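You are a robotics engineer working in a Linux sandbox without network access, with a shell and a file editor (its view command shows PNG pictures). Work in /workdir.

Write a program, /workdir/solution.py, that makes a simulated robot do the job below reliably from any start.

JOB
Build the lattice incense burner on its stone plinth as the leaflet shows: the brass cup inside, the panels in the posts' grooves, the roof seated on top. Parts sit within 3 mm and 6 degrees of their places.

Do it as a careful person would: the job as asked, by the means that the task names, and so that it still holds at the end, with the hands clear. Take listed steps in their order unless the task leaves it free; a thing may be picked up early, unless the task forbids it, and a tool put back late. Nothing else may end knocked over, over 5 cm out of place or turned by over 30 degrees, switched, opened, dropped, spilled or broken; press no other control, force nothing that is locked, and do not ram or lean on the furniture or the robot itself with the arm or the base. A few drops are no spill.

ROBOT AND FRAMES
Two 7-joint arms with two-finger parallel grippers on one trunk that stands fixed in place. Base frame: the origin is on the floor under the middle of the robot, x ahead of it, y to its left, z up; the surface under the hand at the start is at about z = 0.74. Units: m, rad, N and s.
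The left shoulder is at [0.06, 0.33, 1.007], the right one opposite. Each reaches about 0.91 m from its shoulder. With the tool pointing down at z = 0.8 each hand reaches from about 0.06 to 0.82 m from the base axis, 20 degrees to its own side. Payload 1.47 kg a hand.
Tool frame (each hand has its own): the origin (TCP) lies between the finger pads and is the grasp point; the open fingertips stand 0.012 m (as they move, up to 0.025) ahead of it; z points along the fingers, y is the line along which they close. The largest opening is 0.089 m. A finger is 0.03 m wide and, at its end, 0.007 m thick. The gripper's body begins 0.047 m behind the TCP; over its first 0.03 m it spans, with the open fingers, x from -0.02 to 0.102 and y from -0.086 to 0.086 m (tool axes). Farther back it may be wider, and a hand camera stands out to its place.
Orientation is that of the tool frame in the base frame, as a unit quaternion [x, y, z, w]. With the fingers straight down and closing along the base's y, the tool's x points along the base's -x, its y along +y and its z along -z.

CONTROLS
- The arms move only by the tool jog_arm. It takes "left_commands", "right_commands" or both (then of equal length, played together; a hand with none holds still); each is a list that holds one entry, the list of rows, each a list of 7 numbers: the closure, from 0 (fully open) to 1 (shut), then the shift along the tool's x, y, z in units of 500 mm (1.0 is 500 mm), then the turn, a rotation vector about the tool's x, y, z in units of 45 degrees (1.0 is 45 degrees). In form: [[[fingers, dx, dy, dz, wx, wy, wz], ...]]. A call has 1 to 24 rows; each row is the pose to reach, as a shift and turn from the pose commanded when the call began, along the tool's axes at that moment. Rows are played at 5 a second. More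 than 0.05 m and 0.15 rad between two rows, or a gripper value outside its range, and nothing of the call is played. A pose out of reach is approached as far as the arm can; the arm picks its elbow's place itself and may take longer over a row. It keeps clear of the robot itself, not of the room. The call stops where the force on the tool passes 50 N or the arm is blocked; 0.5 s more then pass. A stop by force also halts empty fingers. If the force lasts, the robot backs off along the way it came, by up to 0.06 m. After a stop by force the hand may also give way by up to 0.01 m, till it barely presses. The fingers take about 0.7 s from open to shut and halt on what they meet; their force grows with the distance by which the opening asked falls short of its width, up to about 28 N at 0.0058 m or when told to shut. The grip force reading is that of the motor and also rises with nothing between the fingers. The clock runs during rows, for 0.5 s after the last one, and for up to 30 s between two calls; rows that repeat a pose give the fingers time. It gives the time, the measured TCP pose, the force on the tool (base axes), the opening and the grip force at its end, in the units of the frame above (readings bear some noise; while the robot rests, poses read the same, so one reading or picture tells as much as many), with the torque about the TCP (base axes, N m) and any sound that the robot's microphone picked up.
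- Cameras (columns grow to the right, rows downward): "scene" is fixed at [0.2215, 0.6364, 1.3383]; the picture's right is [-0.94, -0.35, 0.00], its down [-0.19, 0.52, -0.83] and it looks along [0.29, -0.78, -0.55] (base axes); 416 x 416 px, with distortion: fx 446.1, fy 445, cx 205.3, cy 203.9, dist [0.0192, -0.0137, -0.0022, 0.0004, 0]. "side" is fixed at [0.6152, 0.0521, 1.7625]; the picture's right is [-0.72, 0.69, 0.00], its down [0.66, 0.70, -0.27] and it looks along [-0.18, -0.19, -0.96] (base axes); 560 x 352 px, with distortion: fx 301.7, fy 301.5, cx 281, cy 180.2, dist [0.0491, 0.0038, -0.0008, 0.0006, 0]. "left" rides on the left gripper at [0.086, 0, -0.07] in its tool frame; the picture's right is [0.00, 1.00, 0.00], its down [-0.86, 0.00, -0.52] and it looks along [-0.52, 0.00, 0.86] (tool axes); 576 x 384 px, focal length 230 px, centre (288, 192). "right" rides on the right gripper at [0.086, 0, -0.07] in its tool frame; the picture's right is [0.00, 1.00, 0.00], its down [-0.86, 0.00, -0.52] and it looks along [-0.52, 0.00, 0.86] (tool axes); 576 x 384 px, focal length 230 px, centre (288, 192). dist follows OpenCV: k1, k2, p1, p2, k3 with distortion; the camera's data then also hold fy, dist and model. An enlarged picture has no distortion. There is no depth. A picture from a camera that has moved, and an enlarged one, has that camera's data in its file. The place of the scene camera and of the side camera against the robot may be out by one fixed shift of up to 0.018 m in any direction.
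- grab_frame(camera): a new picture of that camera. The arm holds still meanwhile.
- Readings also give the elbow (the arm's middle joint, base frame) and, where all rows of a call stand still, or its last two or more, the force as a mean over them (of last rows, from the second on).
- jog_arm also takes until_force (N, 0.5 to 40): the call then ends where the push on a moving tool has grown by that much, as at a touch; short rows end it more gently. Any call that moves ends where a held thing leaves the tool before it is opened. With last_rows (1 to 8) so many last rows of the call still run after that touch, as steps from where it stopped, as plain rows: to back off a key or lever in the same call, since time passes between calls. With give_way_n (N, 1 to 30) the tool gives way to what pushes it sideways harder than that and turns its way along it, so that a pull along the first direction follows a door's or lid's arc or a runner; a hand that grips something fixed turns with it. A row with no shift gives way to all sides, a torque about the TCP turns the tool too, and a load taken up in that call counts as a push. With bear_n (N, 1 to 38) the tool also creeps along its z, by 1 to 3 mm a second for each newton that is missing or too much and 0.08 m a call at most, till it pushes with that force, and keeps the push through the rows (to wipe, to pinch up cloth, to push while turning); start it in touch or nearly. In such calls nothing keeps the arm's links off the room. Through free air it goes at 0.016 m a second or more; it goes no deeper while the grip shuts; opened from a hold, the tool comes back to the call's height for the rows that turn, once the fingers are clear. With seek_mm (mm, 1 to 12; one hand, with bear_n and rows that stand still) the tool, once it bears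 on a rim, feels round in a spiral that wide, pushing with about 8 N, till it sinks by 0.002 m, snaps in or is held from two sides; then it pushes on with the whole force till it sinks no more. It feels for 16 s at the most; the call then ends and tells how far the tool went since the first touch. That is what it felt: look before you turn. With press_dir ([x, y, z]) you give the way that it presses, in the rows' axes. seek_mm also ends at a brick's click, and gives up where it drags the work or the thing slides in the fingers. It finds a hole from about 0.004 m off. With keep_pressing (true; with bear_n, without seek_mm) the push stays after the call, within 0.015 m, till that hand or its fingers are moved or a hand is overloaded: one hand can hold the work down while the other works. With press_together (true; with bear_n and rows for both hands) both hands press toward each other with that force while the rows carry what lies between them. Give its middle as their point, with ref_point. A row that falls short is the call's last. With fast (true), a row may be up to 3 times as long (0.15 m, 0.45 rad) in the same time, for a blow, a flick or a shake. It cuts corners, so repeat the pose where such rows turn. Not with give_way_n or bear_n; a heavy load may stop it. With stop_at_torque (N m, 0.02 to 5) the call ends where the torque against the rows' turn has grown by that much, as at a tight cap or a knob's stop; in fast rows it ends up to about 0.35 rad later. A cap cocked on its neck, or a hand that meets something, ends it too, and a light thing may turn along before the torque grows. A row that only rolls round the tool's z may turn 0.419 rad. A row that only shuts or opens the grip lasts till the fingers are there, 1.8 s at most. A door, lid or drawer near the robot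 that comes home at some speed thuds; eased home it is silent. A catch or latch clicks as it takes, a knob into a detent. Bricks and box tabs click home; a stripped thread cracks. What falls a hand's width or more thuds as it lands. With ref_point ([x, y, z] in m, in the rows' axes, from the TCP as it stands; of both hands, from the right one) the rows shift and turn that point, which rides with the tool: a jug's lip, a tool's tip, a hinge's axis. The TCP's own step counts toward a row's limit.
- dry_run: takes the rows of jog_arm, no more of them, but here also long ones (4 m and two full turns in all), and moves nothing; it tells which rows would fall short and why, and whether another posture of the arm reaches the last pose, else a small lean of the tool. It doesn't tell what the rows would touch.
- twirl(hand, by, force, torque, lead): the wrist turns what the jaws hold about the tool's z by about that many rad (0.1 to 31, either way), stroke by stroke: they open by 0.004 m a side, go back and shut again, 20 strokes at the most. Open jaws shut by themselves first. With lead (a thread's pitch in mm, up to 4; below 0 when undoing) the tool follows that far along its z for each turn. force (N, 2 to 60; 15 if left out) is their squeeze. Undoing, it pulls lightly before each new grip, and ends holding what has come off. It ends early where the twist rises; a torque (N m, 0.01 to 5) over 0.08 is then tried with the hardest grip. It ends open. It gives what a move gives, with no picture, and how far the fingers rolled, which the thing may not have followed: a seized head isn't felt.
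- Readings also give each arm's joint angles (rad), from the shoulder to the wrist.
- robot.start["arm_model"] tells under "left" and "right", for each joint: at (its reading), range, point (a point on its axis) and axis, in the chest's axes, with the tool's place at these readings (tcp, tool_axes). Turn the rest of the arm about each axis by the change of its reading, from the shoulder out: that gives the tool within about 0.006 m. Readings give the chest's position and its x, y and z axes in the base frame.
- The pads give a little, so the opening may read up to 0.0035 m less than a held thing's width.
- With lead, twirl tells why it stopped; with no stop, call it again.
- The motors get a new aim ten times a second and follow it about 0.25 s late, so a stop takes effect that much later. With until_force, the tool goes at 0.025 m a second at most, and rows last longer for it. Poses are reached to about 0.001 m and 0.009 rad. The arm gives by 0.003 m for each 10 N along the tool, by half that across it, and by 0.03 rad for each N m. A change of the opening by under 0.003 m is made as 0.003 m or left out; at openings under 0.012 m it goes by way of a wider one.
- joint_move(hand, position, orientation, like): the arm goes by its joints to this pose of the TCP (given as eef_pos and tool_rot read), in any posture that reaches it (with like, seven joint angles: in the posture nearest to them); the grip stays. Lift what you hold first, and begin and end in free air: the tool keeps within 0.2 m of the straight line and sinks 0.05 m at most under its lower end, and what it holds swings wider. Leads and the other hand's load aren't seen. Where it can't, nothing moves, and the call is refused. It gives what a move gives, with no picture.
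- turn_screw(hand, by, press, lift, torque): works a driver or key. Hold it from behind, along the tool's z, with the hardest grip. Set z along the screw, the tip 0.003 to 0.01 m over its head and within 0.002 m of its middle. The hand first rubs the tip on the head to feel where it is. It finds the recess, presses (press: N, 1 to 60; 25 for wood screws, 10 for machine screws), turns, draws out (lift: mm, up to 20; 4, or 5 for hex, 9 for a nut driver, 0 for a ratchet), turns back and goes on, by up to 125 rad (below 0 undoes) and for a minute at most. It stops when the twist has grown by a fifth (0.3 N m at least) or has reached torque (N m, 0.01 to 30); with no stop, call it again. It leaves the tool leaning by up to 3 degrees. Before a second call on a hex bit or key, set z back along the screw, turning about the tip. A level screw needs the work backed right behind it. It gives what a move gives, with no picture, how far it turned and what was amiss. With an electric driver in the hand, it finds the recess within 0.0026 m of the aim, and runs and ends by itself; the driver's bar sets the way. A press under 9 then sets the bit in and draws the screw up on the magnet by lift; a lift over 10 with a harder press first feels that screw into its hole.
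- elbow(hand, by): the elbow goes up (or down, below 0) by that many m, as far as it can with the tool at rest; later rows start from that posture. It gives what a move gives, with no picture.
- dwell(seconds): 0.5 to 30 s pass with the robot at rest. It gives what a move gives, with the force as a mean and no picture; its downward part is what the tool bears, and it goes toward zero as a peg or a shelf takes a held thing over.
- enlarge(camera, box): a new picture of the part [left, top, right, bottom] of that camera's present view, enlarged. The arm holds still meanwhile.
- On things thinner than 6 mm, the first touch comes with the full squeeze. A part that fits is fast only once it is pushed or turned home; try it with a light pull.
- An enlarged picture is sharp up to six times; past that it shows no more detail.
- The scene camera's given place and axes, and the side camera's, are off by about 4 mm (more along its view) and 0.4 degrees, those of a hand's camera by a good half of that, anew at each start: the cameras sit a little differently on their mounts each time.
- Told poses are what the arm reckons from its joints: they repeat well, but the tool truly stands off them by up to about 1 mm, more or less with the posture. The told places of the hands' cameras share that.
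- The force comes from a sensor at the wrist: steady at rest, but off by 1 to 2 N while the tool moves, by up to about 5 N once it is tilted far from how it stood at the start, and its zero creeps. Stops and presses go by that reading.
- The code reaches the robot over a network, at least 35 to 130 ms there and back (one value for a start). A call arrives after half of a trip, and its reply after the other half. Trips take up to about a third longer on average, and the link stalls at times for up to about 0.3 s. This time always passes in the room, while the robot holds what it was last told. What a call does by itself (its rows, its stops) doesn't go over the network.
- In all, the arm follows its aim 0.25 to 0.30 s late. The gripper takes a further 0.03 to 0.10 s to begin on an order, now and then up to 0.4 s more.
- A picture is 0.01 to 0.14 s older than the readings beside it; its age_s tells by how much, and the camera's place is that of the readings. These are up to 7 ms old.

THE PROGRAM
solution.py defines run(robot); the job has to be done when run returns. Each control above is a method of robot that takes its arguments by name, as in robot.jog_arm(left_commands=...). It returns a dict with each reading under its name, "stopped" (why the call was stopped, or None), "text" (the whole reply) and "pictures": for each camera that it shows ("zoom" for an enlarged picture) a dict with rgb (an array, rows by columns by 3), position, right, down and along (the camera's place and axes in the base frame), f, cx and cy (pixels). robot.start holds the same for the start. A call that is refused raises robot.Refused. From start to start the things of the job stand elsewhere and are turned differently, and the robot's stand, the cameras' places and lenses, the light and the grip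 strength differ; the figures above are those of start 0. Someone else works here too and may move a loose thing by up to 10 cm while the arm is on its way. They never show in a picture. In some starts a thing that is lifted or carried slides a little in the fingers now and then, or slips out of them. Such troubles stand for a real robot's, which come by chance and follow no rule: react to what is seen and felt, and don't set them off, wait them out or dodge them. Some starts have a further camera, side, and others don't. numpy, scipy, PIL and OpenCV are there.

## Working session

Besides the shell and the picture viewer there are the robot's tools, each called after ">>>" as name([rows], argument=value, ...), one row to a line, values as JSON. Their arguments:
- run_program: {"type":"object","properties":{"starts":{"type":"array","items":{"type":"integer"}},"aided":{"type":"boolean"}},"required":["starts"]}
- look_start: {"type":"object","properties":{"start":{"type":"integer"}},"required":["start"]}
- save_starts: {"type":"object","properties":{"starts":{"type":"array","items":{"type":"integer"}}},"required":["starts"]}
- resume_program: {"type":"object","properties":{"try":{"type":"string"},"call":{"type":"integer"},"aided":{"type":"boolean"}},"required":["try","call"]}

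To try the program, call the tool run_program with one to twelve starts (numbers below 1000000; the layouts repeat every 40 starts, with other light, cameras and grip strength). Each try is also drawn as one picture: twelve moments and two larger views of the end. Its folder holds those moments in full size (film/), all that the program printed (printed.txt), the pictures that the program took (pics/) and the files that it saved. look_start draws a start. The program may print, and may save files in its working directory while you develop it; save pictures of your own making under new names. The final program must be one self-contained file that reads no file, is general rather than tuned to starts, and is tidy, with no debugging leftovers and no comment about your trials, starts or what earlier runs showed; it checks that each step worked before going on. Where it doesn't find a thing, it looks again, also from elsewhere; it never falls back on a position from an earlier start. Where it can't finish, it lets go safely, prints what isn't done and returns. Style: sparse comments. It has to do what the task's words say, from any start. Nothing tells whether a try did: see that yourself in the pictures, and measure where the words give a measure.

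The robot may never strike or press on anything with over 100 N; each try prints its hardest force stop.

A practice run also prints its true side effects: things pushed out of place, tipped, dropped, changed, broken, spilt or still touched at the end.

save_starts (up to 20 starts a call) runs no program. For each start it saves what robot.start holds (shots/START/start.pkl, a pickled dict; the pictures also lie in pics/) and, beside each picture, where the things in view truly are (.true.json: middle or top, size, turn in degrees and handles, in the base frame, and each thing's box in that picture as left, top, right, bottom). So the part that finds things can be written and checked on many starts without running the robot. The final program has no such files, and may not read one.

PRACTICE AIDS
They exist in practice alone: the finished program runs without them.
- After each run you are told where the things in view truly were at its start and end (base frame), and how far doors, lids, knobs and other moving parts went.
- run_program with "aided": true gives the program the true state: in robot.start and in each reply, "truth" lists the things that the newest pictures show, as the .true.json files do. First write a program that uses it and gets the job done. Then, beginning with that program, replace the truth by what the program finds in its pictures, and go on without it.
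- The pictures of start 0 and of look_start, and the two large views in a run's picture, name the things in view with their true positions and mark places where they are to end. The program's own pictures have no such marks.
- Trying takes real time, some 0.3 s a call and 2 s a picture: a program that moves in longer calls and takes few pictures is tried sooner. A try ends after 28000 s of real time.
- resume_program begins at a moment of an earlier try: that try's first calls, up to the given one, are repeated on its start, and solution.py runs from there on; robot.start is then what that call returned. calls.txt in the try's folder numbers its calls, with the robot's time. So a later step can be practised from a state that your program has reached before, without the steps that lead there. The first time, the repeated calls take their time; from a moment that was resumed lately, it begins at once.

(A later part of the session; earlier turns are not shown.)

```bash
cd /workdir; sed -n 400,760p src/4_task.py
```

```text
        if not arm.unwound and (arm.wound() or not arm.can_follow(route)):
            self.park(arm)
        return not arm.unwound or arm.can_follow(route)

    # ---- planning

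    def plans(self, part, grips, goals, depth):
        """Ways to bring the part to one of the goals that leave the hand room, easiest first, with their costs."""
        queue, rooms, around, others = [], {}, self.obstacles(), self.obstacles(part)
        for grip, arm in itertools.product(grips, self.arms):
            repeats = sum(np.abs(part.T @ grip.T - T).max() < 0.02 for T in part.tried)
            taking = grip.cost + repeats + arm.strain(part.T @ grip.T, part.kind.lift)
            for goal in goals if taking < np.inf else ():
                cost = taking + arm.strain(raised(goal @ grip.T, grip.short), depth - grip.short + 0.006)
                if cost < np.inf:
                    queue.append((cost, len(queue), False, Plan(arm, grip, goal)))
        heapq.heapify(queue)
        while queue:
            cost, number, checked, plan = heapq.heappop(queue)
            _, grip, goal = plan
            if checked:
                yield cost, plan
                continue
            key = id(grip)
            if key not in rooms:
                rooms[key] = min(self.room(part.T @ grip.T @ pose(-back * UP), grip.gape, around) for back in (0, 0.03, 0.06))
            if rooms[key] > 1.5 * MM:
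                room = self.room(raised(goal @ grip.T, grip.short), grip.gape, others)
                if room > 0.001 + grip.short / 8:
                    heapq.heappush(queue, (cost + 50 * max(0, 0.01 - rooms[key]) + 20 * max(0, 0.01 - room), number, True, plan))

    def seatings(self, part, seat):
        return self.plans(part, part.kind.grips, spins(self.plinth.T @ seat, part.kind.turns), part.kind.depth)

    def places(self, part, rests):
        """Poses for the part on the emptiest patches of the table within the kit's bounds."""
        low, high = self.area
        xy = np.stack(np.meshgrid(*(np.arange(a + 0.03, b - 0.03, 0.01) for a, b in zip(low, high))), -1).reshape(-1, 2)
        free, chosen = self.world().distances(np.c_[xy, np.full(len(xy), TABLE + 0.01)]), []
        while len(chosen) < 8 and free.max() > norm(part.shape.at(rests[0]).hull()[:, :2], axis=1).max() + 0.015:
            chosen.append(xy[free.argmax()])
            free[norm(xy - chosen[-1], axis=1) < 0.08] = 0
        return [T @ rest for p in chosen for T in spins(pose((*p, 0)), 12) for rest in rests]

    def asides(self, part, seat, rests):
        """Plans to set the part on a free place in one of these rests, from where it can be taken further."""
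        kind, verdicts = part.kind, {}
        for cost, plan in self.plans(part, kind.spare, self.places(part, rests), 0.02):
            if id(plan.goal) not in verdicts:
                if len(verdicts) > 60:
                    return
                there = Thing(part.name, part.shape, plan.goal, kind)
                better = [T @ rest for T in spins(pose(there.middle() * [1, 1, 0]), 12) for rest in kind.rests[0]]
                onward = self.plans(there, kind.spare, [] if rests is kind.rests[0] else better, 0.02)
                verdicts[id(plan.goal)] = any(self.seatings(there, seat)) or any(onward)
            if verdicts[id(plan.goal)]:
                yield cost, plan

    def pushes(self, part):
        """Plans to push the part into the open with the shut fingertips."""
        middle, others, (low, high) = part.middle(), self.world(part), self.area
        spans = 0.35 * np.diag(np.ptp(part.shape.hull(), axis=0))
        contacts = apply(part.T, part.kind.middle + np.r_[0 * spans[:1], spans, -spans]) - MM * UP
        shares = (0.1, 0.2, 0.35, 0.5, 0.65, 0.8, 1)

        def promise(shape, shift):
            gaps = [shape.at(pose(share * shift + 3 * MM * UP) @ part.T).gap(others, 0.05) for share in shares]
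            end = middle + shift
            remote = 0.3 * norm(end - self.nearest(end).shoulder) + norm(end[:2] - np.clip(end[:2], low, high))
            been = sum(norm(end - place) < 0.04 for place in part.places)
            return gaps[-1] - remote - 0.05 * been if min(gaps) > 0.5 * MM else None

        def starts(way):
            for contact in contacts:
                behind = contact - np.outer(np.arange(0, 0.13, 0.002), way)
                tips = behind[np.min([part.placed().distances(behind + z * UP) for z in (0, 0.01, 0.02, 0.03)], axis=0) > 0.006][:11:5]
                for tip, heading, tilt in itertools.product(tips[others.distances(tips) > 0.008], np.arange(12) * PI / 6, (0.1, 0.5, 0.9)):
                    T = inv(part.T) @ pointing(tip, heading, tilt) @ pose((0.0155, 0, -fingertip(0)))
                    yield Grip(T, 0, 0, 10 * norm(tip - contact) + 20 * abs(np.cross(contact - middle, way)[2]), 0)

        # Where no way is clear, one that is nearly so will do: the part turns as it slides.
        for shape in (part.shape, Shape(frames=part.shape.frames, halves=0.7 * part.shape.halves)):
            ways = [(promise(shape, length * T[:3, 0]), length, T[:3, 0]) for length in (0.05, 0.09, 0.15) for T in spins(pose(), 24)]
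            for _, length, way in sorted((w for w in ways if w[0] is not None), key=lambda w: -w[0]):
                for cost, plan in itertools.islice(self.plans(part, list(starts(way)), [pose(length * way) @ part.T], 0), 6):
                    if all(self.room(pose(share * length * way) @ part.T @ plan.grip.T, 0, others) > 2 * MM for share in shares):
                        yield cost, plan

    def choose(self, parts):
        """The next of these like parts and its seat, so that all of them can be reached; a part once tried comes first."""
        kind = parts[0].kind
        seats = [seat for seat in kind.seats if not any(part.seat is seat for part in self.members(self.plinth))]
        for part in parts:
            for seat in seats:
                if norm(part.middle() - apply(self.plinth.T @ seat, kind.middle)) < 0.015:
                    return part, seat
        costs = [[next(self.seatings(part, seat), [9])[0] for part in parts] for seat in seats]
        orders = itertools.permutations(range(len(seats)), len(parts))
        order = min(orders, key=lambda order: sum(costs[s][p] ** 2 for p, s in enumerate(order)))
        part, s = max(zip(parts, order), key=lambda pair: (pair[0].tries, -pair[1]))
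        return part, seats[s]

    def first_feasible(self, part, plans, depth):
        for _, plan in itertools.islice(plans, 40):
            arm = plan.arm
            source, target = part.T @ plan.grip.T, raised(plan.goal @ plan.grip.T, plan.grip.short)
            over_source, over_target = (arm.within_reach(raised(T, 1.0 - T[2, 3])) for T in (source, target))
            route = [over_source, source, over_source, over_target, raised(target, depth - plan.grip.short + 0.006), target]
            self.make_room(arm, target)
            self.make_room(arm, source)
            if self.able(arm, route):
                return plan
        return None

    # ---- picking and placing

    def take(self, part, plan):
        """Picks the part up. Returns False if it proves to face another way than was planned for."""
        arm, grip = self.arm, self.grip = plan.arm, plan.grip
        planned = part.T
        self.travel(arm, arm.within_reach(part.T @ grip.T @ pose(-0.06 * UP)), grip.gape)
        self.locate([arm.look(part.placed().points)], part, 4 if part.kind is post else 1)
        if norm(turn_of(inv(planned) @ part.T)) > 0.5:
            return False
        part.tried.append(part.T @ grip.T)
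        ready = part.T @ grip.T @ pose(-0.055 * UP)
        arm.move(arm.within_reach(ready))
        if arm.move(part.T @ grip.T, 0.01, touch=6):
            arm.move(arm.within_reach(ready), 0.02)
            raise Trouble(f'the fingers did not get round the {part.name}')
        self.locate([arm.look(part.placed().points)], part)
        arm.move(part.T @ grip.T)
        arm.grip(0)
        if abs(arm.opening - grip.width) > 3 * MM:
            arm.grip(grip.gape)
            raise Trouble(f'the {part.name} was not gripped')
        self.part, self.held, part.base = part, self.centred(inv(arm.tool) @ part.T, inv(grip.T)), None
        arm.move(raised(arm.aim, part.kind.lift), 0.01)
        return True

    @staticmethod
    def centred(held, meant):
        """The pads centre and square a part; along them it stays as it stood."""
        pitch = turn_of(held @ inv(meant))[1]
        T = pose(turn=(0, pitch, 0)) @ meant
        T[:3, 3] = held[:3, 3] * [1, 0, 1]
        return T

    def measure_held(self, arm, views):
        """Measures the part in the fingers, in case it has slid."""
        part, tool = self.part, views[0].tool
        frame, solids = upright(tool[:3, 3], heading_of(tool)), self.world()
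        roll, spin = (0.02, 0.02) if self.grip.short else {cup: (0.01, 0), roof: (0.01, 0.1)}.get(part.kind, (0.004, 0.004))
        sigmas = (2 * MM, 0.4 * MM, 2 * MM, roll, 0.03, spin)
        T, match = fit(views, part.shape, tool @ self.held, sigmas, solids, frame)
        slid = search(views, part.shape, raised(T, -0.012), (0.012, 0, 0.024, 0, 0.3, 0), solids, frame, 2 * MM)
        slid, better = fit(views, part.shape, slid, sigmas, solids, frame)
        if better > match + 0.08:
            T, match = slid, better
        if match < 0.3 or abs(arm.opening - self.grip.width) > 3 * MM:
            raise Trouble(f'the {part.name} is no longer held well')
        self.held = inv(tool) @ T

    def fit_burner(self, views, span=0.0):
        burner = self.loaded(self.plinth)
        solids = self.part.shape.at(self.arm.tool @ self.held).solid() if self.held is not None else Shape()
        T = search(views, burner, self.plinth.T, (span, span, span, 0, 0, 0), solids)
        T, match = fit(views, burner, T, (2 * MM, 2 * MM, 0.5 * MM + span / 2, 0, 0, 0.005), solids)
        return T if match > 0.5 else None

    def lookout(self, arm):
        """From where this hand watches the burner, slantwise to both of its sides."""
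        heading = arm.sign * np.radians(115)
        return pointing(apply(upright(self.plinth.T[:3, 3], heading), (0.31, 0, 0.26)), heading, -0.5)

    def side_views(self, arm, *subjects):
        """Pictures by the other hand, with its camera's place corrected so that the burner fits them."""
        other = self.other(arm)
        if norm(other.aim - self.lookout(other)) > 0.03:
            if not self.clear_of(self.lookout(other), arm.aim) or not other.can_follow([self.lookout(other)]):
                return []
            self.go(other, self.lookout(other), OPEN)
        views = [other.look(points) for points in (self.loaded(self.plinth).at(self.plinth.T).points, *subjects)]
        for view in views:
            view.hand += (hand(arm.opening) + HOUSING).at(arm.tool)
        T = self.fit_burner(views[:1], 3 * MM)
        if T is None:
            return []
        for view in views:
            view.camera = self.plinth.T @ inv(T) @ view.camera
        return views

    def sight(self, arm):
        """Measures the burner and the held part against each other."""
        held = self.part.shape.at(arm.tool @ self.held).points
        views = [arm.look(held), arm.look(self.loaded(self.plinth).at(self.plinth.T).points, 0.005)]
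        T = self.fit_burner(views)
        if T is not None:
            self.shift(self.plinth, T)
        from_side = self.side_views(arm, held)
        if T is None and not from_side:
            raise Trouble('the plinth is not where it was')
        self.measure_held(arm, views[:1] + from_side[1:])

    def mouth(self, goal):
        """The seat in the world, moved to where the tops of the posts round it stand."""
        T = self.plinth.T @ goal
        near = [part for part in self.members(self.plinth) if part.kind is post and norm(part.T[:2, 3] - T[:2, 3]) < 0.07]
        if self.part.kind not in (panel, roof) or not near:
            return T
        meant = np.array([apply(self.plinth.T @ part.seat, (0, 0, 0.102))[:2] @ [1, 1j] for part in near])
        tops = np.array([apply(part.T, (0, 0, 0.102))[:2] @ [1, 1j] for part in near])
        shift, turn = (tops - meant).mean(), np.angle(((tops - tops.mean()) * (meant - meant.mean()).conj()).sum())
        return pose((shift.real, shift.imag, 0)) @ T @ upright((0, 0, 0), turn)

    def put(self, arm, goal):
        """Lowers the held part into its seat by touch; where it catches, it is lifted and aimed anew."""
        kind, short = self.part.kind, self.grip.short

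        def tool(height, nudge=(0, 0)):
            return raised(self.mouth(goal) @ pose((*nudge, 0)), height) @ inv(self.held)

        def height():
            return (arm.tool @ self.held)[2, 3] - self.mouth(goal)[2, 3]

        def lower(to, step, force):
            return height() > to and arm.move(raised(arm.aim, to - height()), step, force)

        self.travel(arm, arm.within_reach(tool(kind.depth + 0.028)))
        self.sight(arm)
        for nudge in np.array([(0, 0), (0, 0), (1, 0), (-1, 0), (0, 1), (0, -1), (0, 0)]) * MM:
            arm.move(tool(kind.depth + 0.006), 0.01)
            self.sight(arm)
            arm.move(tool(kind.depth + 0.003, nudge), 0.01)
            lower(max(kind.depth - 0.008, -0.003), 0.001, kind.touch)
            if height() < kind.depth - 0.003:
                lower(short + 0.005, 0.003, 8)
                lower(short - 0.003, 0.001, 7)
                if height() > short + 1.5 * MM:
                    lower(short - 0.002, 0.001, 14)
            self.sight(arm)
            if height() < short + 2 * MM:
                return
            arm.move(raised(arm.aim, kind.depth + 0.006 - height()), 0.01)
        raise Trouble(f'the {kind.name} did not go in')

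    def release(self, arm, away=UP):
        self.part.T, self.held = arm.tool @ self.held, None
        arm.grip(self.grip.gape)
        arm.move(arm.within_reach(pose(0.055 * away) @ arm.aim), 0.02)

    def set_down(self, arm):
        """Lowers the held part until it meets something, and lets go."""
        height = self.part.shape.at(arm.tool @ self.held).hull()[:, 2].min() - TABLE
        arm.move(raised(arm.aim, -height - 0.006), 0.002, touch=4)
        self.release(arm, -arm.aim[:3, 2])

    def install(self, part, seat):
        """Seats the part. Like the next two, it returns False if there is no way to."""
        plan = self.first_feasible(part, self.seatings(part, seat), part.kind.depth)
        if plan and self.take(part, plan):
            self.put(plan.arm, inv(self.plinth.T) @ plan.goal)
            self.release(plan.arm)
            part.seat, part.base = seat, self.plinth
            self.inspect(plan.arm, part)
        return bool(plan)

    def move_aside(self, part, seat):
        """Sets the part on a free place, from where it can be gripped better."""
        for rests in part.kind.rests:
            plan = self.first_feasible(part, self.asides(part, seat, rests), 0.02)
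            if plan and self.take(part, plan):
                self.travel(plan.arm, plan.arm.within_reach(raised(plan.goal, 0.026) @ inv(self.held)))
                self.set_down(plan.arm)
                self.confirm(part)
            if plan:
                return True
        return False

    def push(self, part):
        plan = self.first_feasible(part, self.pushes(part), 0)
        if plan:
            arm, start = plan.arm, part.T @ plan.grip.T
            part.tried.append(start)
            part.places.append(part.middle())
            self.travel(arm, arm.within_reach(start @ pose(-0.05 * UP)), 0)
            if not arm.move(start, 0.01, touch=5) or norm(arm.tool[:3, 3] - start[:3, 3]) < 3 * MM:
                arm.move(pose(plan.goal[:3, 3] - part.T[:3, 3]) @ arm.aim, 0.01, touch=8)
                part.T = arm.tool @ inv(plan.grip.T)
            arm.move(arm.within_reach(arm.aim @ pose(-0.05 * UP)), 0.02)
            self.confirm(part)
        return bool(plan)

    def confirm(self, part):
        if not self.examine(part, part.middle()):
            raise Trouble(f'the {part.name} is not where it was left')

    def holding(self):
        if self.held is not None:
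            self.arm.play([self.arm.aim] * 4)
            if self.arm.opening < MM:
                self.held = None
        return self.held is not None

    def let_go(self):
        """Empties the hand after trouble: what it still holds goes on a free place, else on what is below."""
        arm = self.arm
        if self.holding():
            tools = [T @ inv(self.held) for rests in self.part.kind.rests for T in self.places(self.part, rests)]
            for T in sorted(tools, key=arm.strain)[:40]:
                if arm.strain(T, 0.04) < np.inf and self.room(raised(T, 0.04), self.grip.gape, self.obstacles()) > 0.02:
                    with suppress(Trouble):
                        self.travel(arm, raised(T, 0.04))
                    break
        if self.holding():
            self.set_down(arm)

    def recover(self, part):
        for shift in ((0, 0, 0), (-0.08, 0.05, 0), (0.05, -0.05, 0)):
            try:
                self.let_go()
                return self.seek(part, shift)
            except Trouble as trouble:
                last = trouble
        raise last

    def build(self):
        self.survey()
        for arm in self.arms[::-1]:
            self.measure_plinth(arm)
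        for holder in self.things[1:3]:
            self.study(holder)
        stuck = []
        while loose := [part for part in self.parts if part.base is not self.plinth]:
            kind = min((part.kind for part in loose), key=KINDS.index)
            ready = [part for part in loose if part.kind is kind and part not in stuck and part.tries < 20]
            if not ready:
                raise Trouble(f'a {kind.name} could not be {"gripped where it lies" if stuck else "seated"}')
            part, seat = self.choose(ready)
            part.tries += 1
            try:
                tried = self.install(part, seat) or self.move_aside(part, seat) or self.push(part)
                stuck = [] if tried else [*stuck, part]
            except Trouble:
                self.recover(part)


def run(robot):
    builder = Builder(robot)
    try:
        builder.build()
    except Trouble as trouble:
        missing = [part.name for part in builder.parts if part.base is not builder.plinth]
        print(f'Not finished: {trouble}. Not in place: {", ".join(missing) or "any part"}.')
    for arm in builder.arms:
        try:
            builder.park(arm)
        except Trouble as trouble:
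            print(f'The {arm.side} hand could not be parked: {trouble}.')
```

```bash
cd /workdir; cat dev/dbg.py; cat dev/c10.py; cat dev/lib.py; cat dev/build.sh; cat dev/sub.py; ls runs | tail -50 | tr '\n' ' '
```

```text
# ================= development only
import sys as _sys, time as _time, pickle as _pickle, traceback as _tb
DROPS = {}      # kind name -> how many of them to drop
SALT = 0
STOP_AFTER = None
np.set_printoptions(precision=2, suppress=True, linewidth=200)
_LOG = open('log.txt', 'w'); _N = dict(call=0, pic=0, fit=0, depth=0)
def log(*a): print('%4d' % _N['call'], ' ' * _N['depth'] + ' '.join(str(x) for x in a), file=_LOG); _LOG.flush()
def _p(T): return '(%.1f %.1f %.1f|%.1f %.1f)' % (*(T[:3, 3] * 1e3), np.degrees(yaw_of(T)), np.degrees(lean_of(T)))
_names = {id(v): k for k, v in dict(POST=POST, PANEL=PANEL, CUP=CUP, ROOF=ROOF, PLINTH=PLINTH).items()}
_fit = fit
def fit(views, shape, T, sigmas, solids=Shape(), frame=None):
    R, q = _fit(views, shape, T, sigmas, solids, frame)
    who = _sys._getframe(1).f_code.co_name
    if who in ('<genexpr>', '<listcomp>'): who = _sys._getframe(2).f_code.co_name
    if who not in ('best_of', 'fitted'):
        F = T if frame is None else frame; d = inv(F) @ R @ inv(T) @ F
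        log('fit', who, _names.get(id(shape), '?'), 'pic', [v.n for v in views], 'q %.2f' % q, _p(R), 'd', np.r_[d[:3, 3], turn_of(d)] * 1e3)
        _mark(views, shape, R, solids)
    return R, q
def _mark(views, shape, R, solids):
    for v, P, _t in visible(views, shape, R, solids): v.marks.append(v.project(apply(R, P)))
_vinit = View.__init__; _views = []; _cases = []
def _init(self, picture, mount, opening, side):
    _vinit(self, picture, mount, opening, side); self.n = _N['pic']; _N['pic'] += 1; self.marks = []
    _views.append(dict(n=self.n, jpg=cv2.imencode('.jpg', picture['rgb'][:, :, ::-1], [1, 97])[1], pic={k: v for k, v in picture.items() if k != 'rgb'}, mount=mount, opening=opening, side=side, marks=self.marks, call=_N['call']))
View.__init__ = _init
def _trace(cls, name, show=lambda *a: ''):
    f = getattr(cls, name)
    def g(self, *a, **k):
        log('>', name, show(self, *a)); _N['depth'] += 1
        try: return f(self, *a, **k)
        except Trouble as e: log('! TROUBLE', e); raise
        finally: _N['depth'] -= 1
    setattr(cls, name, g)
_put = Builder.put
def _dropping_put(self, arm, goal):
    name = self.part.name
    if DROPS.get(name, 0) > 0 and self.part.tries == 1 and _N['rng'].random() < (1 if name in ('cup', 'roof') else DROPS[name] / (4 - sum(p.kind is self.part.kind for p in self.members(self.plinth)))):
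        DROPS[name] -= 1; f = _N['rng'].uniform(0.1, 1.0); a = arm.aim[:2, 3]; b = (self.plinth.T @ goal @ inv(self.held))[:2, 3]
        play = arm.play
        def dropping(poses, **o):
            past = [k for k, T in enumerate(poses) if (T[:2, 3] - a) @ (b - a) / norm(b - a) ** 2 >= f]
            if not past: return play(poses, **o)
            del arm.play
            poses = (poses + poses[-1:] * 3)[:past[0] + 3]
            if len(poses) > 24: play(poses[:-24]); poses = poses[-24:]
            c = arm.commands(poses)
            for row in c[arm.side + '_commands'][0][-3:]: row[0] = max(0, 1 - (self.grip.width + .008) / OPEN)
            r = arm.call('jog_arm', **c); arm.read(r); arm.aim = arm.tool
            log('INJECTED DROP', name, '%.2f' % f, _p(arm.tool @ self.held)); raise Trouble('injected')
        arm.play = dropping
    try: return _put(self, arm, goal)
    finally: arm.__dict__.pop('play', None)
Builder.put = _dropping_put
for _n in ('sight', 'survey', 'seek', 'study', 'measure_plinth', 'inspect', 'release', 'let_go', 'set_down', 'move_aside', 'park', 'examine', 'install'):
    if hasattr(Builder, _n): _trace(Builder, _n, lambda s, *a: ' '.join(str(np.round(x.joints, 1)) for x in s.arms))
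def _tilt(T): return np.arctan2(T[2, 0], -T[2, 2])
_trace(Builder, 'take', lambda s, part, p: '%s %s %s tilt %.2f slope %.2f twist %.2f stretch %.3f cost %.1f -> %s tilt %.2f' % (p.arm.side, part.name, _p(part.T), _tilt(part.T @ p.grip.T), (part.T @ p.grip.T)[2, 1], p.arm.twist(part.T @ p.grip.T), p.arm.stretch(part.T @ p.grip.T), p.grip.cost, _p(p.goal), _tilt(p.goal @ p.grip.T)))
_trace(Builder, 'put', lambda s, arm, goal, *a: '%s twist %.2f stretch %.3f' % (_p(s.plinth.T @ goal), arm.twist(s.plinth.T @ goal @ inv(s.held)), arm.stretch(raised(s.plinth.T @ goal @ inv(s.held), s.part.kind.depth))))
_ff = Builder.first_feasible
def _f(self, part, plans, depth):
    t0 = _time.process_time(); p = _ff(self, part, plans, depth)
    if p and p.grip.width == 0: log('> drag push', p.arm.side, (p.goal - part.T)[:3, 3] * 1e3, 'from', _p(part.T @ p.grip.T), 'cost %.2f %.0fs' % (p.grip.cost, _time.process_time() - t0))
    return p
Builder.first_feasible = _f
_best = Builder.best_of
def _b(self, views, shape, *a, **k):
    T, q = _best(self, views, shape, *a, **k); log('best_of', _names.get(id(shape), '?'), 'q %.2f' % q, None if T is None else _p(T), [v.n for v in views]); return T, q
Builder.best_of = _b
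def _truth(name, mid):
    c = [t for t in _N.get('truth', []) if name in t['name']]
    if not c: return ''
    t = min(c, key=lambda t: norm(t['centre'] - mid))
    return 'truth minus believed %s yaw %.0f tilt %d' % ((t['centre'] - mid) * 1e3, t['yaw'], t['tilt'])
_spots = Builder.spots; _exam = Builder.examine
def _e(self, part, spot):
    _cases.append(dict(name=part.name, views=_N.get('over', list(range(6))), things=[(t.name, t.T) for t in self.known(part)], first=[(t.name, t.T) for t in self.at_first[1]], area=self.area, guess=part.T, spots=[], call=_N['call']))
    return _exam(self, part, spot)
Builder.examine = _e
def _s(self, views, part):
    _N['over'] = [v.n for v in views]
    for s in _spots(self, views, part):
        log('SPOT', s * 1e3, _truth(part.name, s)); yield s
Builder.spots = _s
_fp = find_pose
def find_pose(views, shape, clue, spot, solids, *guesses):
    t0 = _time.process_time(); r = _fp(views, shape, clue, spot, solids, *guesses); _mark(views, shape, r[0], solids)
    _cases[-1]['spots'].append(dict(spot=spot, views=[v.n for v in views], found=r, truth=_N.get('truth')))
    log('POSE', _cases[-1]['name'], [v.n for v in views], _p(r[0]), 'q %.2f filled %.2f' % r[1:], _truth(_cases[-1]['name'], apply(r[0], shape.middle())), '%.0fs' % (_time.process_time() - t0)); return r
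find_pose.__name__ = 'fitted'
_play = Arm.play
def _pl(self, poses, **o):
    r = _play(self, poses, **o)
    e = inv(poses[-1]) @ self.tool
    if r or o or norm(e[:3, 3]) > .002 or norm(turn_of(e)) > .02:
        log('move', self.side, o, 'to', _p(poses[-1]), 'err', (self.tool[:3, 3] - poses[-1][:3, 3]) * 1e3, '%.0f mrad' % (norm(turn_of(e)) * 1e3), 'open %.1f' % (self.opening * 1e3), np.round(self.joints, 1) if norm(e[:3, 3]) > .01 and not o else '', (r or '')[:110].replace('the force on the tool changed by as much as was asked', 'TOUCH').split('; the comm')[0])
    return r
Arm.play = _pl
class _Robot:
    def __init__(s, r): s.r, s.start, s.Refused = r, r.start, r.Refused
    def __getattr__(s, n):
        def f(**k):
            _N['call'] += 1; rep = getattr(s.r, n)(**k)
            if n == 'dry_run':
                if 'short' in rep['text']: log('DRY', rep['text'][:200].replace('\n', ' '))
                return rep
            if n == 'joint_move': log('JOINT_MOVE', k['hand'], np.array(rep[k['hand'] + '_joint angles']))
            for l in rep['text'].split('\n'):
                if l and not l.startswith(('left', 'right', 'chest', 'time', 'truth', 'stopped')) and n == 'jog_arm': log('TEXT', l[:200])
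            if rep.get('truth'):
                _N['truth'] = rep['truth']
                if _B and _B[0].held is not None and n == 'enlarge' and k['camera'] == _B[0].arm.side and _sys._getframe(3).f_code.co_name == 'sight':
                    b = _B[0]; T = b.arm.tool @ b.held; s_ = _truth(b.part.name, apply(T, b.part.kind.middle))
                    if s_ != _N.get('tag'): log('TRUTH', b.part.name, s_, _p(T))
                    _N['tag'] = s_
            return rep
        return f
_cal = Arm.calibrate
def _ca(self):
    old = self.mount; _cal(self); d = inv(old) @ self.mount; log('CALIB', self.side, self.calibrated, np.r_[d[:3, 3], turn_of(d)] * 1e3)
Arm.calibrate = _ca
_mp = Builder.measure_plinth
def _m(self, arm):
    if RECAL and not hasattr(arm, 'again'): arm.again = True; arm.calibrated = False
    _mp(self, arm)
Builder.measure_plinth = _m
RECAL = False
_loc = Builder.locate
def _l(self, arm, part, *a, **k):
    try: _loc(self, arm, part, *a, **k)
    finally: log('LOCATE', part.name, _truth(part.name, part.middle()), _p(part.T))
Builder.locate = _l
_study = Builder.study; _ring = Builder.ring; _wu = Builder.way_up; _refs = {}
def _r(self, *a):
    _N['ring'] = _ring(self, *a); return _N['ring']
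Builder.ring = _r
def _st(self, holder):
    _study(self, holder)
    for p in self.members(holder): _refs[id(p)] = dict(views=[v.n for v in _N['ring']], T=p.T, things=[(t.name, t.T) for t in self.known(p)], index=self.parts.index(p))
Builder.study = _st
def _w(self, views, part, T):
    R = _wu(self, views, part, T); _cases[-1]['ref'] = _refs.get(id(part)); _cases[-1]['up'] = R
    if part.grain is not None:
        log('WAY', part.name, np.array([likeness(grain(views, part.kind.margins, S, self.world(part) + part.shape.at(S)), part.grain) for f in part.kind.flips for S in spins(R @ f, part.kind.turns)]), _p(R), _truth(part.name, apply(R, part.kind.middle)))
    return R
Builder.way_up = _w
_chk = Builder.check_seat
def _c(self, views, part, rise):
    r = _chk(self, views, part, rise); log('SEAT', part.name, r, 'fault %.2f' % self.fault(part), _truth(part.name, part.middle())); return r
Builder.check_seat = _c
_choose = Builder.choose
def _ch(self, parts):
    if STOP_AFTER and KINDS.index(parts[0].kind) > [k.name for k in KINDS].index(STOP_AFTER): raise Trouble('dev stop')
    return _choose(self, parts)
Builder.choose = _ch
_run = run; _binit = Builder.__init__; _B = []
def _bi(self, robot): _binit(self, robot); _B.append(self)
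Builder.__init__ = _bi
def print(*a, _print=print, **k):
    if 'file' in k: _print(*a, **k)
    else: log('PRINT', *a)
def run(robot):
    t0 = _time.process_time(); _N['rng'] = np.random.default_rng(SALT + int(robot.start['pictures']['scene']['rgb'][::7, ::7].sum()))
    try: _run(_Robot(robot))
    except Exception: log(_tb.format_exc())
    for p in _B[0].parts: log('end', p.name, _p(p.T), p.base is _B[0].plinth and 'fault %.2f' % _B[0].fault(p), 'tries', p.tries)
    log('cpu %.0f' % (_time.process_time() - t0))
    _pickle.dump(_views, open('views.pkl', 'wb')); _pickle.dump(_cases, open('cases.pkl', 'wb'))
# re-run the calibration on stored pictures
exec(open('/workdir/dev/lib.py').read())
def calib(d,ns):
    V=load(d,ns); arm=Arm.__new__(Arm); it=iter(V); arm.look=lambda *a:next(it); arm.tool=V[0].tool; arm.mount=np.eye(4); arm.calibrated=False
    arm.calibrate(); return arm,V
if __name__=='__main__':
    ims=[]
    for ns in eval(sys.argv[2]):
        arm,V=calib(sys.argv[1],ns); print(arm.calibrated,np.r_[arm.mount[:3,3],turn_of(arm.mount)]*1e3)
        for v,e in zip(V,FINGER_EDGES):
            im=np.clip(255*(v.image/255)**.6,0,255).astype(np.uint8)[:,:,::-1].copy()
            for u in v.project(e.points): cv2.circle(im,tuple(np.round(u*16).astype(int)),16,(0,255,0),-1,cv2.LINE_AA,4)
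            ims.append(im)
    montage(ims,2,scale=1.1)
import glob, pickle, time, sys, json
exec(''.join(open(f).read() for f in sorted(glob.glob('/workdir/src/*.py'))))
np.set_printoptions(precision=3, suppress=True, linewidth=220)
def overlay(view, shape, T, solids=Shape(), zoom=1, img=None, col=(0,255,0)):
    if img is None: img = cv2.resize(np.clip(view.image,0,255).astype(np.uint8)[:,:,::-1], None, fx=zoom, fy=zoom, interpolation=cv2.INTER_CUBIC).copy()
    for v, P, _ in visible([view], shape, T, solids):
        for u in (view.project(apply(T, P)) + .5) * zoom - .5: cv2.circle(img, tuple(np.round(u*16).astype(int)), 12, col, -1, cv2.LINE_AA, 4)
    return img
def montage(ims, cols, out='/tmp/m.png', scale=1):
    ims = [cv2.resize(i, (int(576*scale), int(384*scale)), interpolation=cv2.INTER_AREA) for i in ims]
    while len(ims) % cols: ims.append(0*ims[0])
    cv2.imwrite(out, np.vstack([np.hstack(ims[i:i+cols]) for i in range(0, len(ims), cols)]))
import re
def load(d, ns=None):
    V=pickle.load(open(sorted(glob.glob(f'/workdir/runs/{d}*'))[0]+'/views.pkl','rb')); out=[]
    for v in (V if ns is None else [V[n] for n in ns]):
        pic=dict(v['pic']); pic['rgb']=cv2.imdecode(v['jpg'],1)[:,:,::-1]; out.append(View(pic,v['mount'],v['opening'],v.get('side') or side_of(V,v)))
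    return out
def surveyed(d):
    P=[[float(x) for x in re.search(r'\((\S+) (\S+) (\S+)\|(\S+)',l).groups()] for l in open(sorted(glob.glob(f'/workdir/runs/{d}*'))[0]+'/log.txt') if 'best_of' in l][:5]
    return [upright(np.array(p[:3])*MM,np.radians(p[3])) for p in P]
SHAPES={'table':TABLETOP,'plinth':PLINTH,'post holder':POST_HOLDER,'panel holder':PANEL_HOLDER,'leaflet':LEAFLET,**{k.name:k.shape for k in KINDS}}
KIND={k.name:k for k in KINDS}
class Fake: pass
def case(d,k):
    """builder with the state of the k-th search of a run"""
    dd=sorted(glob.glob(f'/workdir/runs/{d}*'))[0]; c=pickle.load(open(dd+'/cases.pkl','rb'))[k]
    r=Fake(); r.start=pickle.load(open('/workdir/shots/%d/start.pkl'%(int(dd.split('start')[1])%40),'rb')); B=Builder(r)
    B.things=[Thing(n,SHAPES[n],T,KIND.get(n)) for n,T in c['things']]; B.plinth=B.things[0]
    part=Thing(c['name'],SHAPES[c['name']],c['guess'],KIND[c['name']]); B.things.append(part); B.parts=[t for t in B.things if t.kind]
    B.area=c['area']; B.at_first=load(d,eval(re.search(r'best_of PLINTH.*(\[.*\])',open(dd+'/log.txt').read())[1])),[Thing(n,SHAPES[n],T,KIND.get(n)) for n,T in c['first']]
    return B,part,c

def side_of(V,v):
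    if not (v['mount']==np.eye(4)).all():
        first=[]
        for w in V:
            if not (w['mount']==np.eye(4)).all() and not any((w['mount']==f).all() for f in first): first.append(w['mount'])
        return 'right' if (v['mount']==first[0]).all() else 'left'
    return 'left' if v['n']<3 else 'right'
#!/bin/sh
# build.sh final | build.sh ['DROPS = {...}; SALT = 1; STOP_AFTER = "post"']
cd /workdir
if [ "$1" = final ]; then cat src/*.py > solution.py; else cat src/*.py dev/dbg.py > solution.py; echo "$1" >> solution.py; fi
python -c "import ast;ast.parse(open('solution.py').read())"
def sub(f,a,b,n=1):
    s=open(f).read(); assert s.count(a)==n,(f,a,s.count(a)); open(f,'w').write(s.replace(a,b))
g,v,a,t,d=['/workdir/'+x for x in ('src/1_geometry.py','src/2_vision.py','src/3_arm.py','src/4_task.py','dev/dbg.py')]
020_start11 020_start12 020_start14 020_start15 020_start2 020_start3 020_start4 020_start5 020_start6 020_start7 020_start9 021_start5 022_start17 022_start18 022_start22 022_start23 023_start18 023_start19 023_start22 023_start24 023_start25 023_start27 024_start19 024_start20 024_start28 024_start29 024_start31 024_start32 024_start34 024_start35 025_start25 025_start27 025_start3 025_start37 025_start38 025_start39 026_start41 026_start42 026_start43 026_start44 026_start45 026_start46 027_start47 027_start48 027_start49 027_start50 027_start51 027_start52 027_start53 027_start54 
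```

```bash
cd /workdir; python dev/c10.py 027_start50 "[(5,6),(8,9),(0,1)]"; grep -h CALIB runs/02[4-7]*/log.txt | head -70
```

```text
False [0. 0. 0. 0. 0. 0.]
False [0. 0. 0. 0. 0. 0.]
True [-0.195  0.218 -3.548 -4.589  0.598  0.425]
   6  CALIB left True [-0.25  2.11  5.73 -0.59 -1.1   0.09]
  16  CALIB right True [ 1.   -0.6   3.71  2.57 -0.97  2.34]
  25  CALIB right True [ 0.06 -0.07 -0.   -0.67 -0.35  0.19]
  30  CALIB left True [ 0.2  -0.05  0.04 -0.52 -1.5   0.55]
   6  CALIB left True [-0.86 -1.   -6.36 -5.36  3.48  2.09]
  16  CALIB right True [-0.26 -0.7   2.16  0.83  1.26  3.92]
  25  CALIB right True [ 0.    0.09 -0.09  1.06 -0.18  0.06]
  30  CALIB left True [ 0.12  0.04 -0.02  0.35 -1.21  0.04]
   6  CALIB left True [ 0.52 -0.97  4.79 -0.55 -0.62 -0.14]
  16  CALIB right True [-1.69 -1.21  5.07 -0.61 -0.11 -0.93]
  25  CALIB right True [-0.16 -0.07  0.01 -0.67  0.94 -0.41]
  30  CALIB left True [ 0.14 -0.06  0.05 -0.62 -1.13  0.32]
   6  CALIB left True [ 1.95 -2.47 -1.6  -1.42  7.85 -0.21]
  16  CALIB right True [-1.31  1.71 -0.81  3.66 -5.01 -1.26]
  25  CALIB right True [-0.08  0.03 -0.02  0.33  0.69 -0.07]
  30  CALIB left True [ 0.09  0.02 -0.02  0.27 -0.71  0.09]
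   6  CALIB left True [-0.9  -0.47 -2.55  0.68  2.92 -4.83]
  16  CALIB right True [ 2.78  2.42 -2.88 -3.56 -4.38  0.04]
  25  CALIB right True [-0.07  0.07 -0.07  0.75  0.35 -0.13]
  30  CALIB left True [ 0.03 -0.03  0.02 -0.25 -0.3   0.02]
   6  CALIB left True [-0.83  0.71 -5.13 -4.15  3.87  2.77]
  16  CALIB right True [-0.11 -0.03 -2.33 -0.45 -3.69 -0.72]
  25  CALIB right True [-0.12  0.08 -0.05  0.82  0.94 -0.12]
  30  CALIB left True [ 0.26  0.02 -0.03  0.21 -1.87  0.59]
   6  CALIB left True [ 2.26 -1.15 -2.78 -1.38  2.31  3.34]
  16  CALIB right True [ 1.19 -0.82 -1.84 -0.73 -8.52 -1.4 ]
  25  CALIB right True [-0.06  0.04 -0.06  0.47  0.51 -0.1 ]
  30  CALIB left True [ 0.04  0.01  0.    0.07 -0.26  0.1 ]
   6  CALIB left True [-1.88 -0.65  0.39  2.49  3.1  -1.61]
  16  CALIB right True [ 2.54 -0.23 -2.16  3.34 -3.14  2.34]
  25  CALIB right True [-0.03  0.13 -0.08  1.47  0.03 -0.22]
  30  CALIB left True [ 0.18  0.01 -0.03 -0.09 -1.43  0.13]
   6  CALIB left True [ 0.13  0.86 -2.66  0.81 -0.26  0.34]
  16  CALIB right True [ 1.67 -1.76 -3.62  0.89  3.73 -1.  ]
   6  CALIB left True [ 1.44  0.38  1.87  4.64  7.33 -0.18]
  16  CALIB right True [-0.11 -0.73 -1.01 -0.29 -7.76 -1.31]
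   6  CALIB left True [-0.19 -1.55 -0.74 -0.91  0.52 -6.44]
  16  CALIB right True [-1.18 -0.66 -2.58 -0.99 -5.69 -1.57]
   6  CALIB left True [-0.99 -1.07 -0.83 -1.5   9.3   1.69]
  16  CALIB right True [ 0.43 -0.4   0.08 -1.52 -1.16  3.28]
   6  CALIB left True [ 0.99  0.17  1.23 -2.76  2.13  1.39]
  16  CALIB right True [ 2.51  1.84  0.79 -1.21  1.89  1.25]
   6  CALIB left True [-1.77  1.67  0.1   0.4   4.04 -1.97]
  16  CALIB right True [ 1.04  0.67 -3.39 -3.92 -5.2   3.74]
   6  CALIB left True [ 0.16 -1.1  -2.17  2.63  0.59  3.44]
  16  CALIB right True [ 0.24  0.58  0.35  7.41 -5.95  2.  ]
   6  CALIB left True [-0.49  0.02 -0.98  0.51  0.59  3.29]
  16  CALIB right True [-0.78  0.13  3.9   2.46 -1.23 -0.73]
   6  CALIB left True [-0.73  0.42  2.4  -0.91  2.5  -2.7 ]
  16  CALIB right True [-0.43 -0.2   4.    2.06 -4.58  1.83]
   6  CALIB left True [ 0.28 -1.12 -2.32 -0.38  5.93  2.4 ]
  16  CALIB right True [ 0.75  1.07 -1.19 -2.26  0.74  3.08]
   6  CALIB left True [ 1.07 -0.5   4.3  -3.05  3.52 -0.17]
  16  CALIB right True [-1.29 -0.05 -3.9  -0.84 -1.92  0.08]
   6  CALIB left True [-1.47 -0.52  0.05 -0.52  2.51  0.25]
  16  CALIB right True [-0.64 -0.59 -1.    2.81 -4.29  0.57]
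   6  CALIB left True [-1.5   0.05  1.17  1.86  3.9   1.58]
  16  CALIB right True [-0.01 -0.43 -2.93 -3.28 -1.99 -7.03]
   6  CALIB left True [-0.54  0.06 -3.02  0.03  3.27  1.15]
  16  CALIB right True [-1.56 -2.31  1.41 -2.2  -4.    2.  ]
   6  CALIB left True [-2.15  1.27 -5.08  1.42 -1.96 -0.52]
  16  CALIB right True [ 1.72 -2.52  2.57 -3.22 -1.74  0.13]
   6  CALIB left True [-0.21  0.22 -3.55 -4.59  0.66  0.36]
  16  CALIB right False [0. 0. 0. 0. 0. 0.]
  21  CALIB right True [ 1.4  -0.45  1.15 14.8  -8.79 19.65]
   6  CALIB left True [ 0.46  0.19 -2.95 -0.46  2.3   0.65]
  16  CALIB right True [ 1.15 -0.32  6.72  2.52 -0.71 -1.17]
   6  CALIB left True [ 1.34  1.93 -3.6  -1.35  2.82 -0.3 ]
  16  CALIB right True [ 1.72  0.42 -3.59 -2.6  -1.23 -2.57]
   6  CALIB left True [ 1.18  2.21  0.8  -0.28  2.9   1.09]
```

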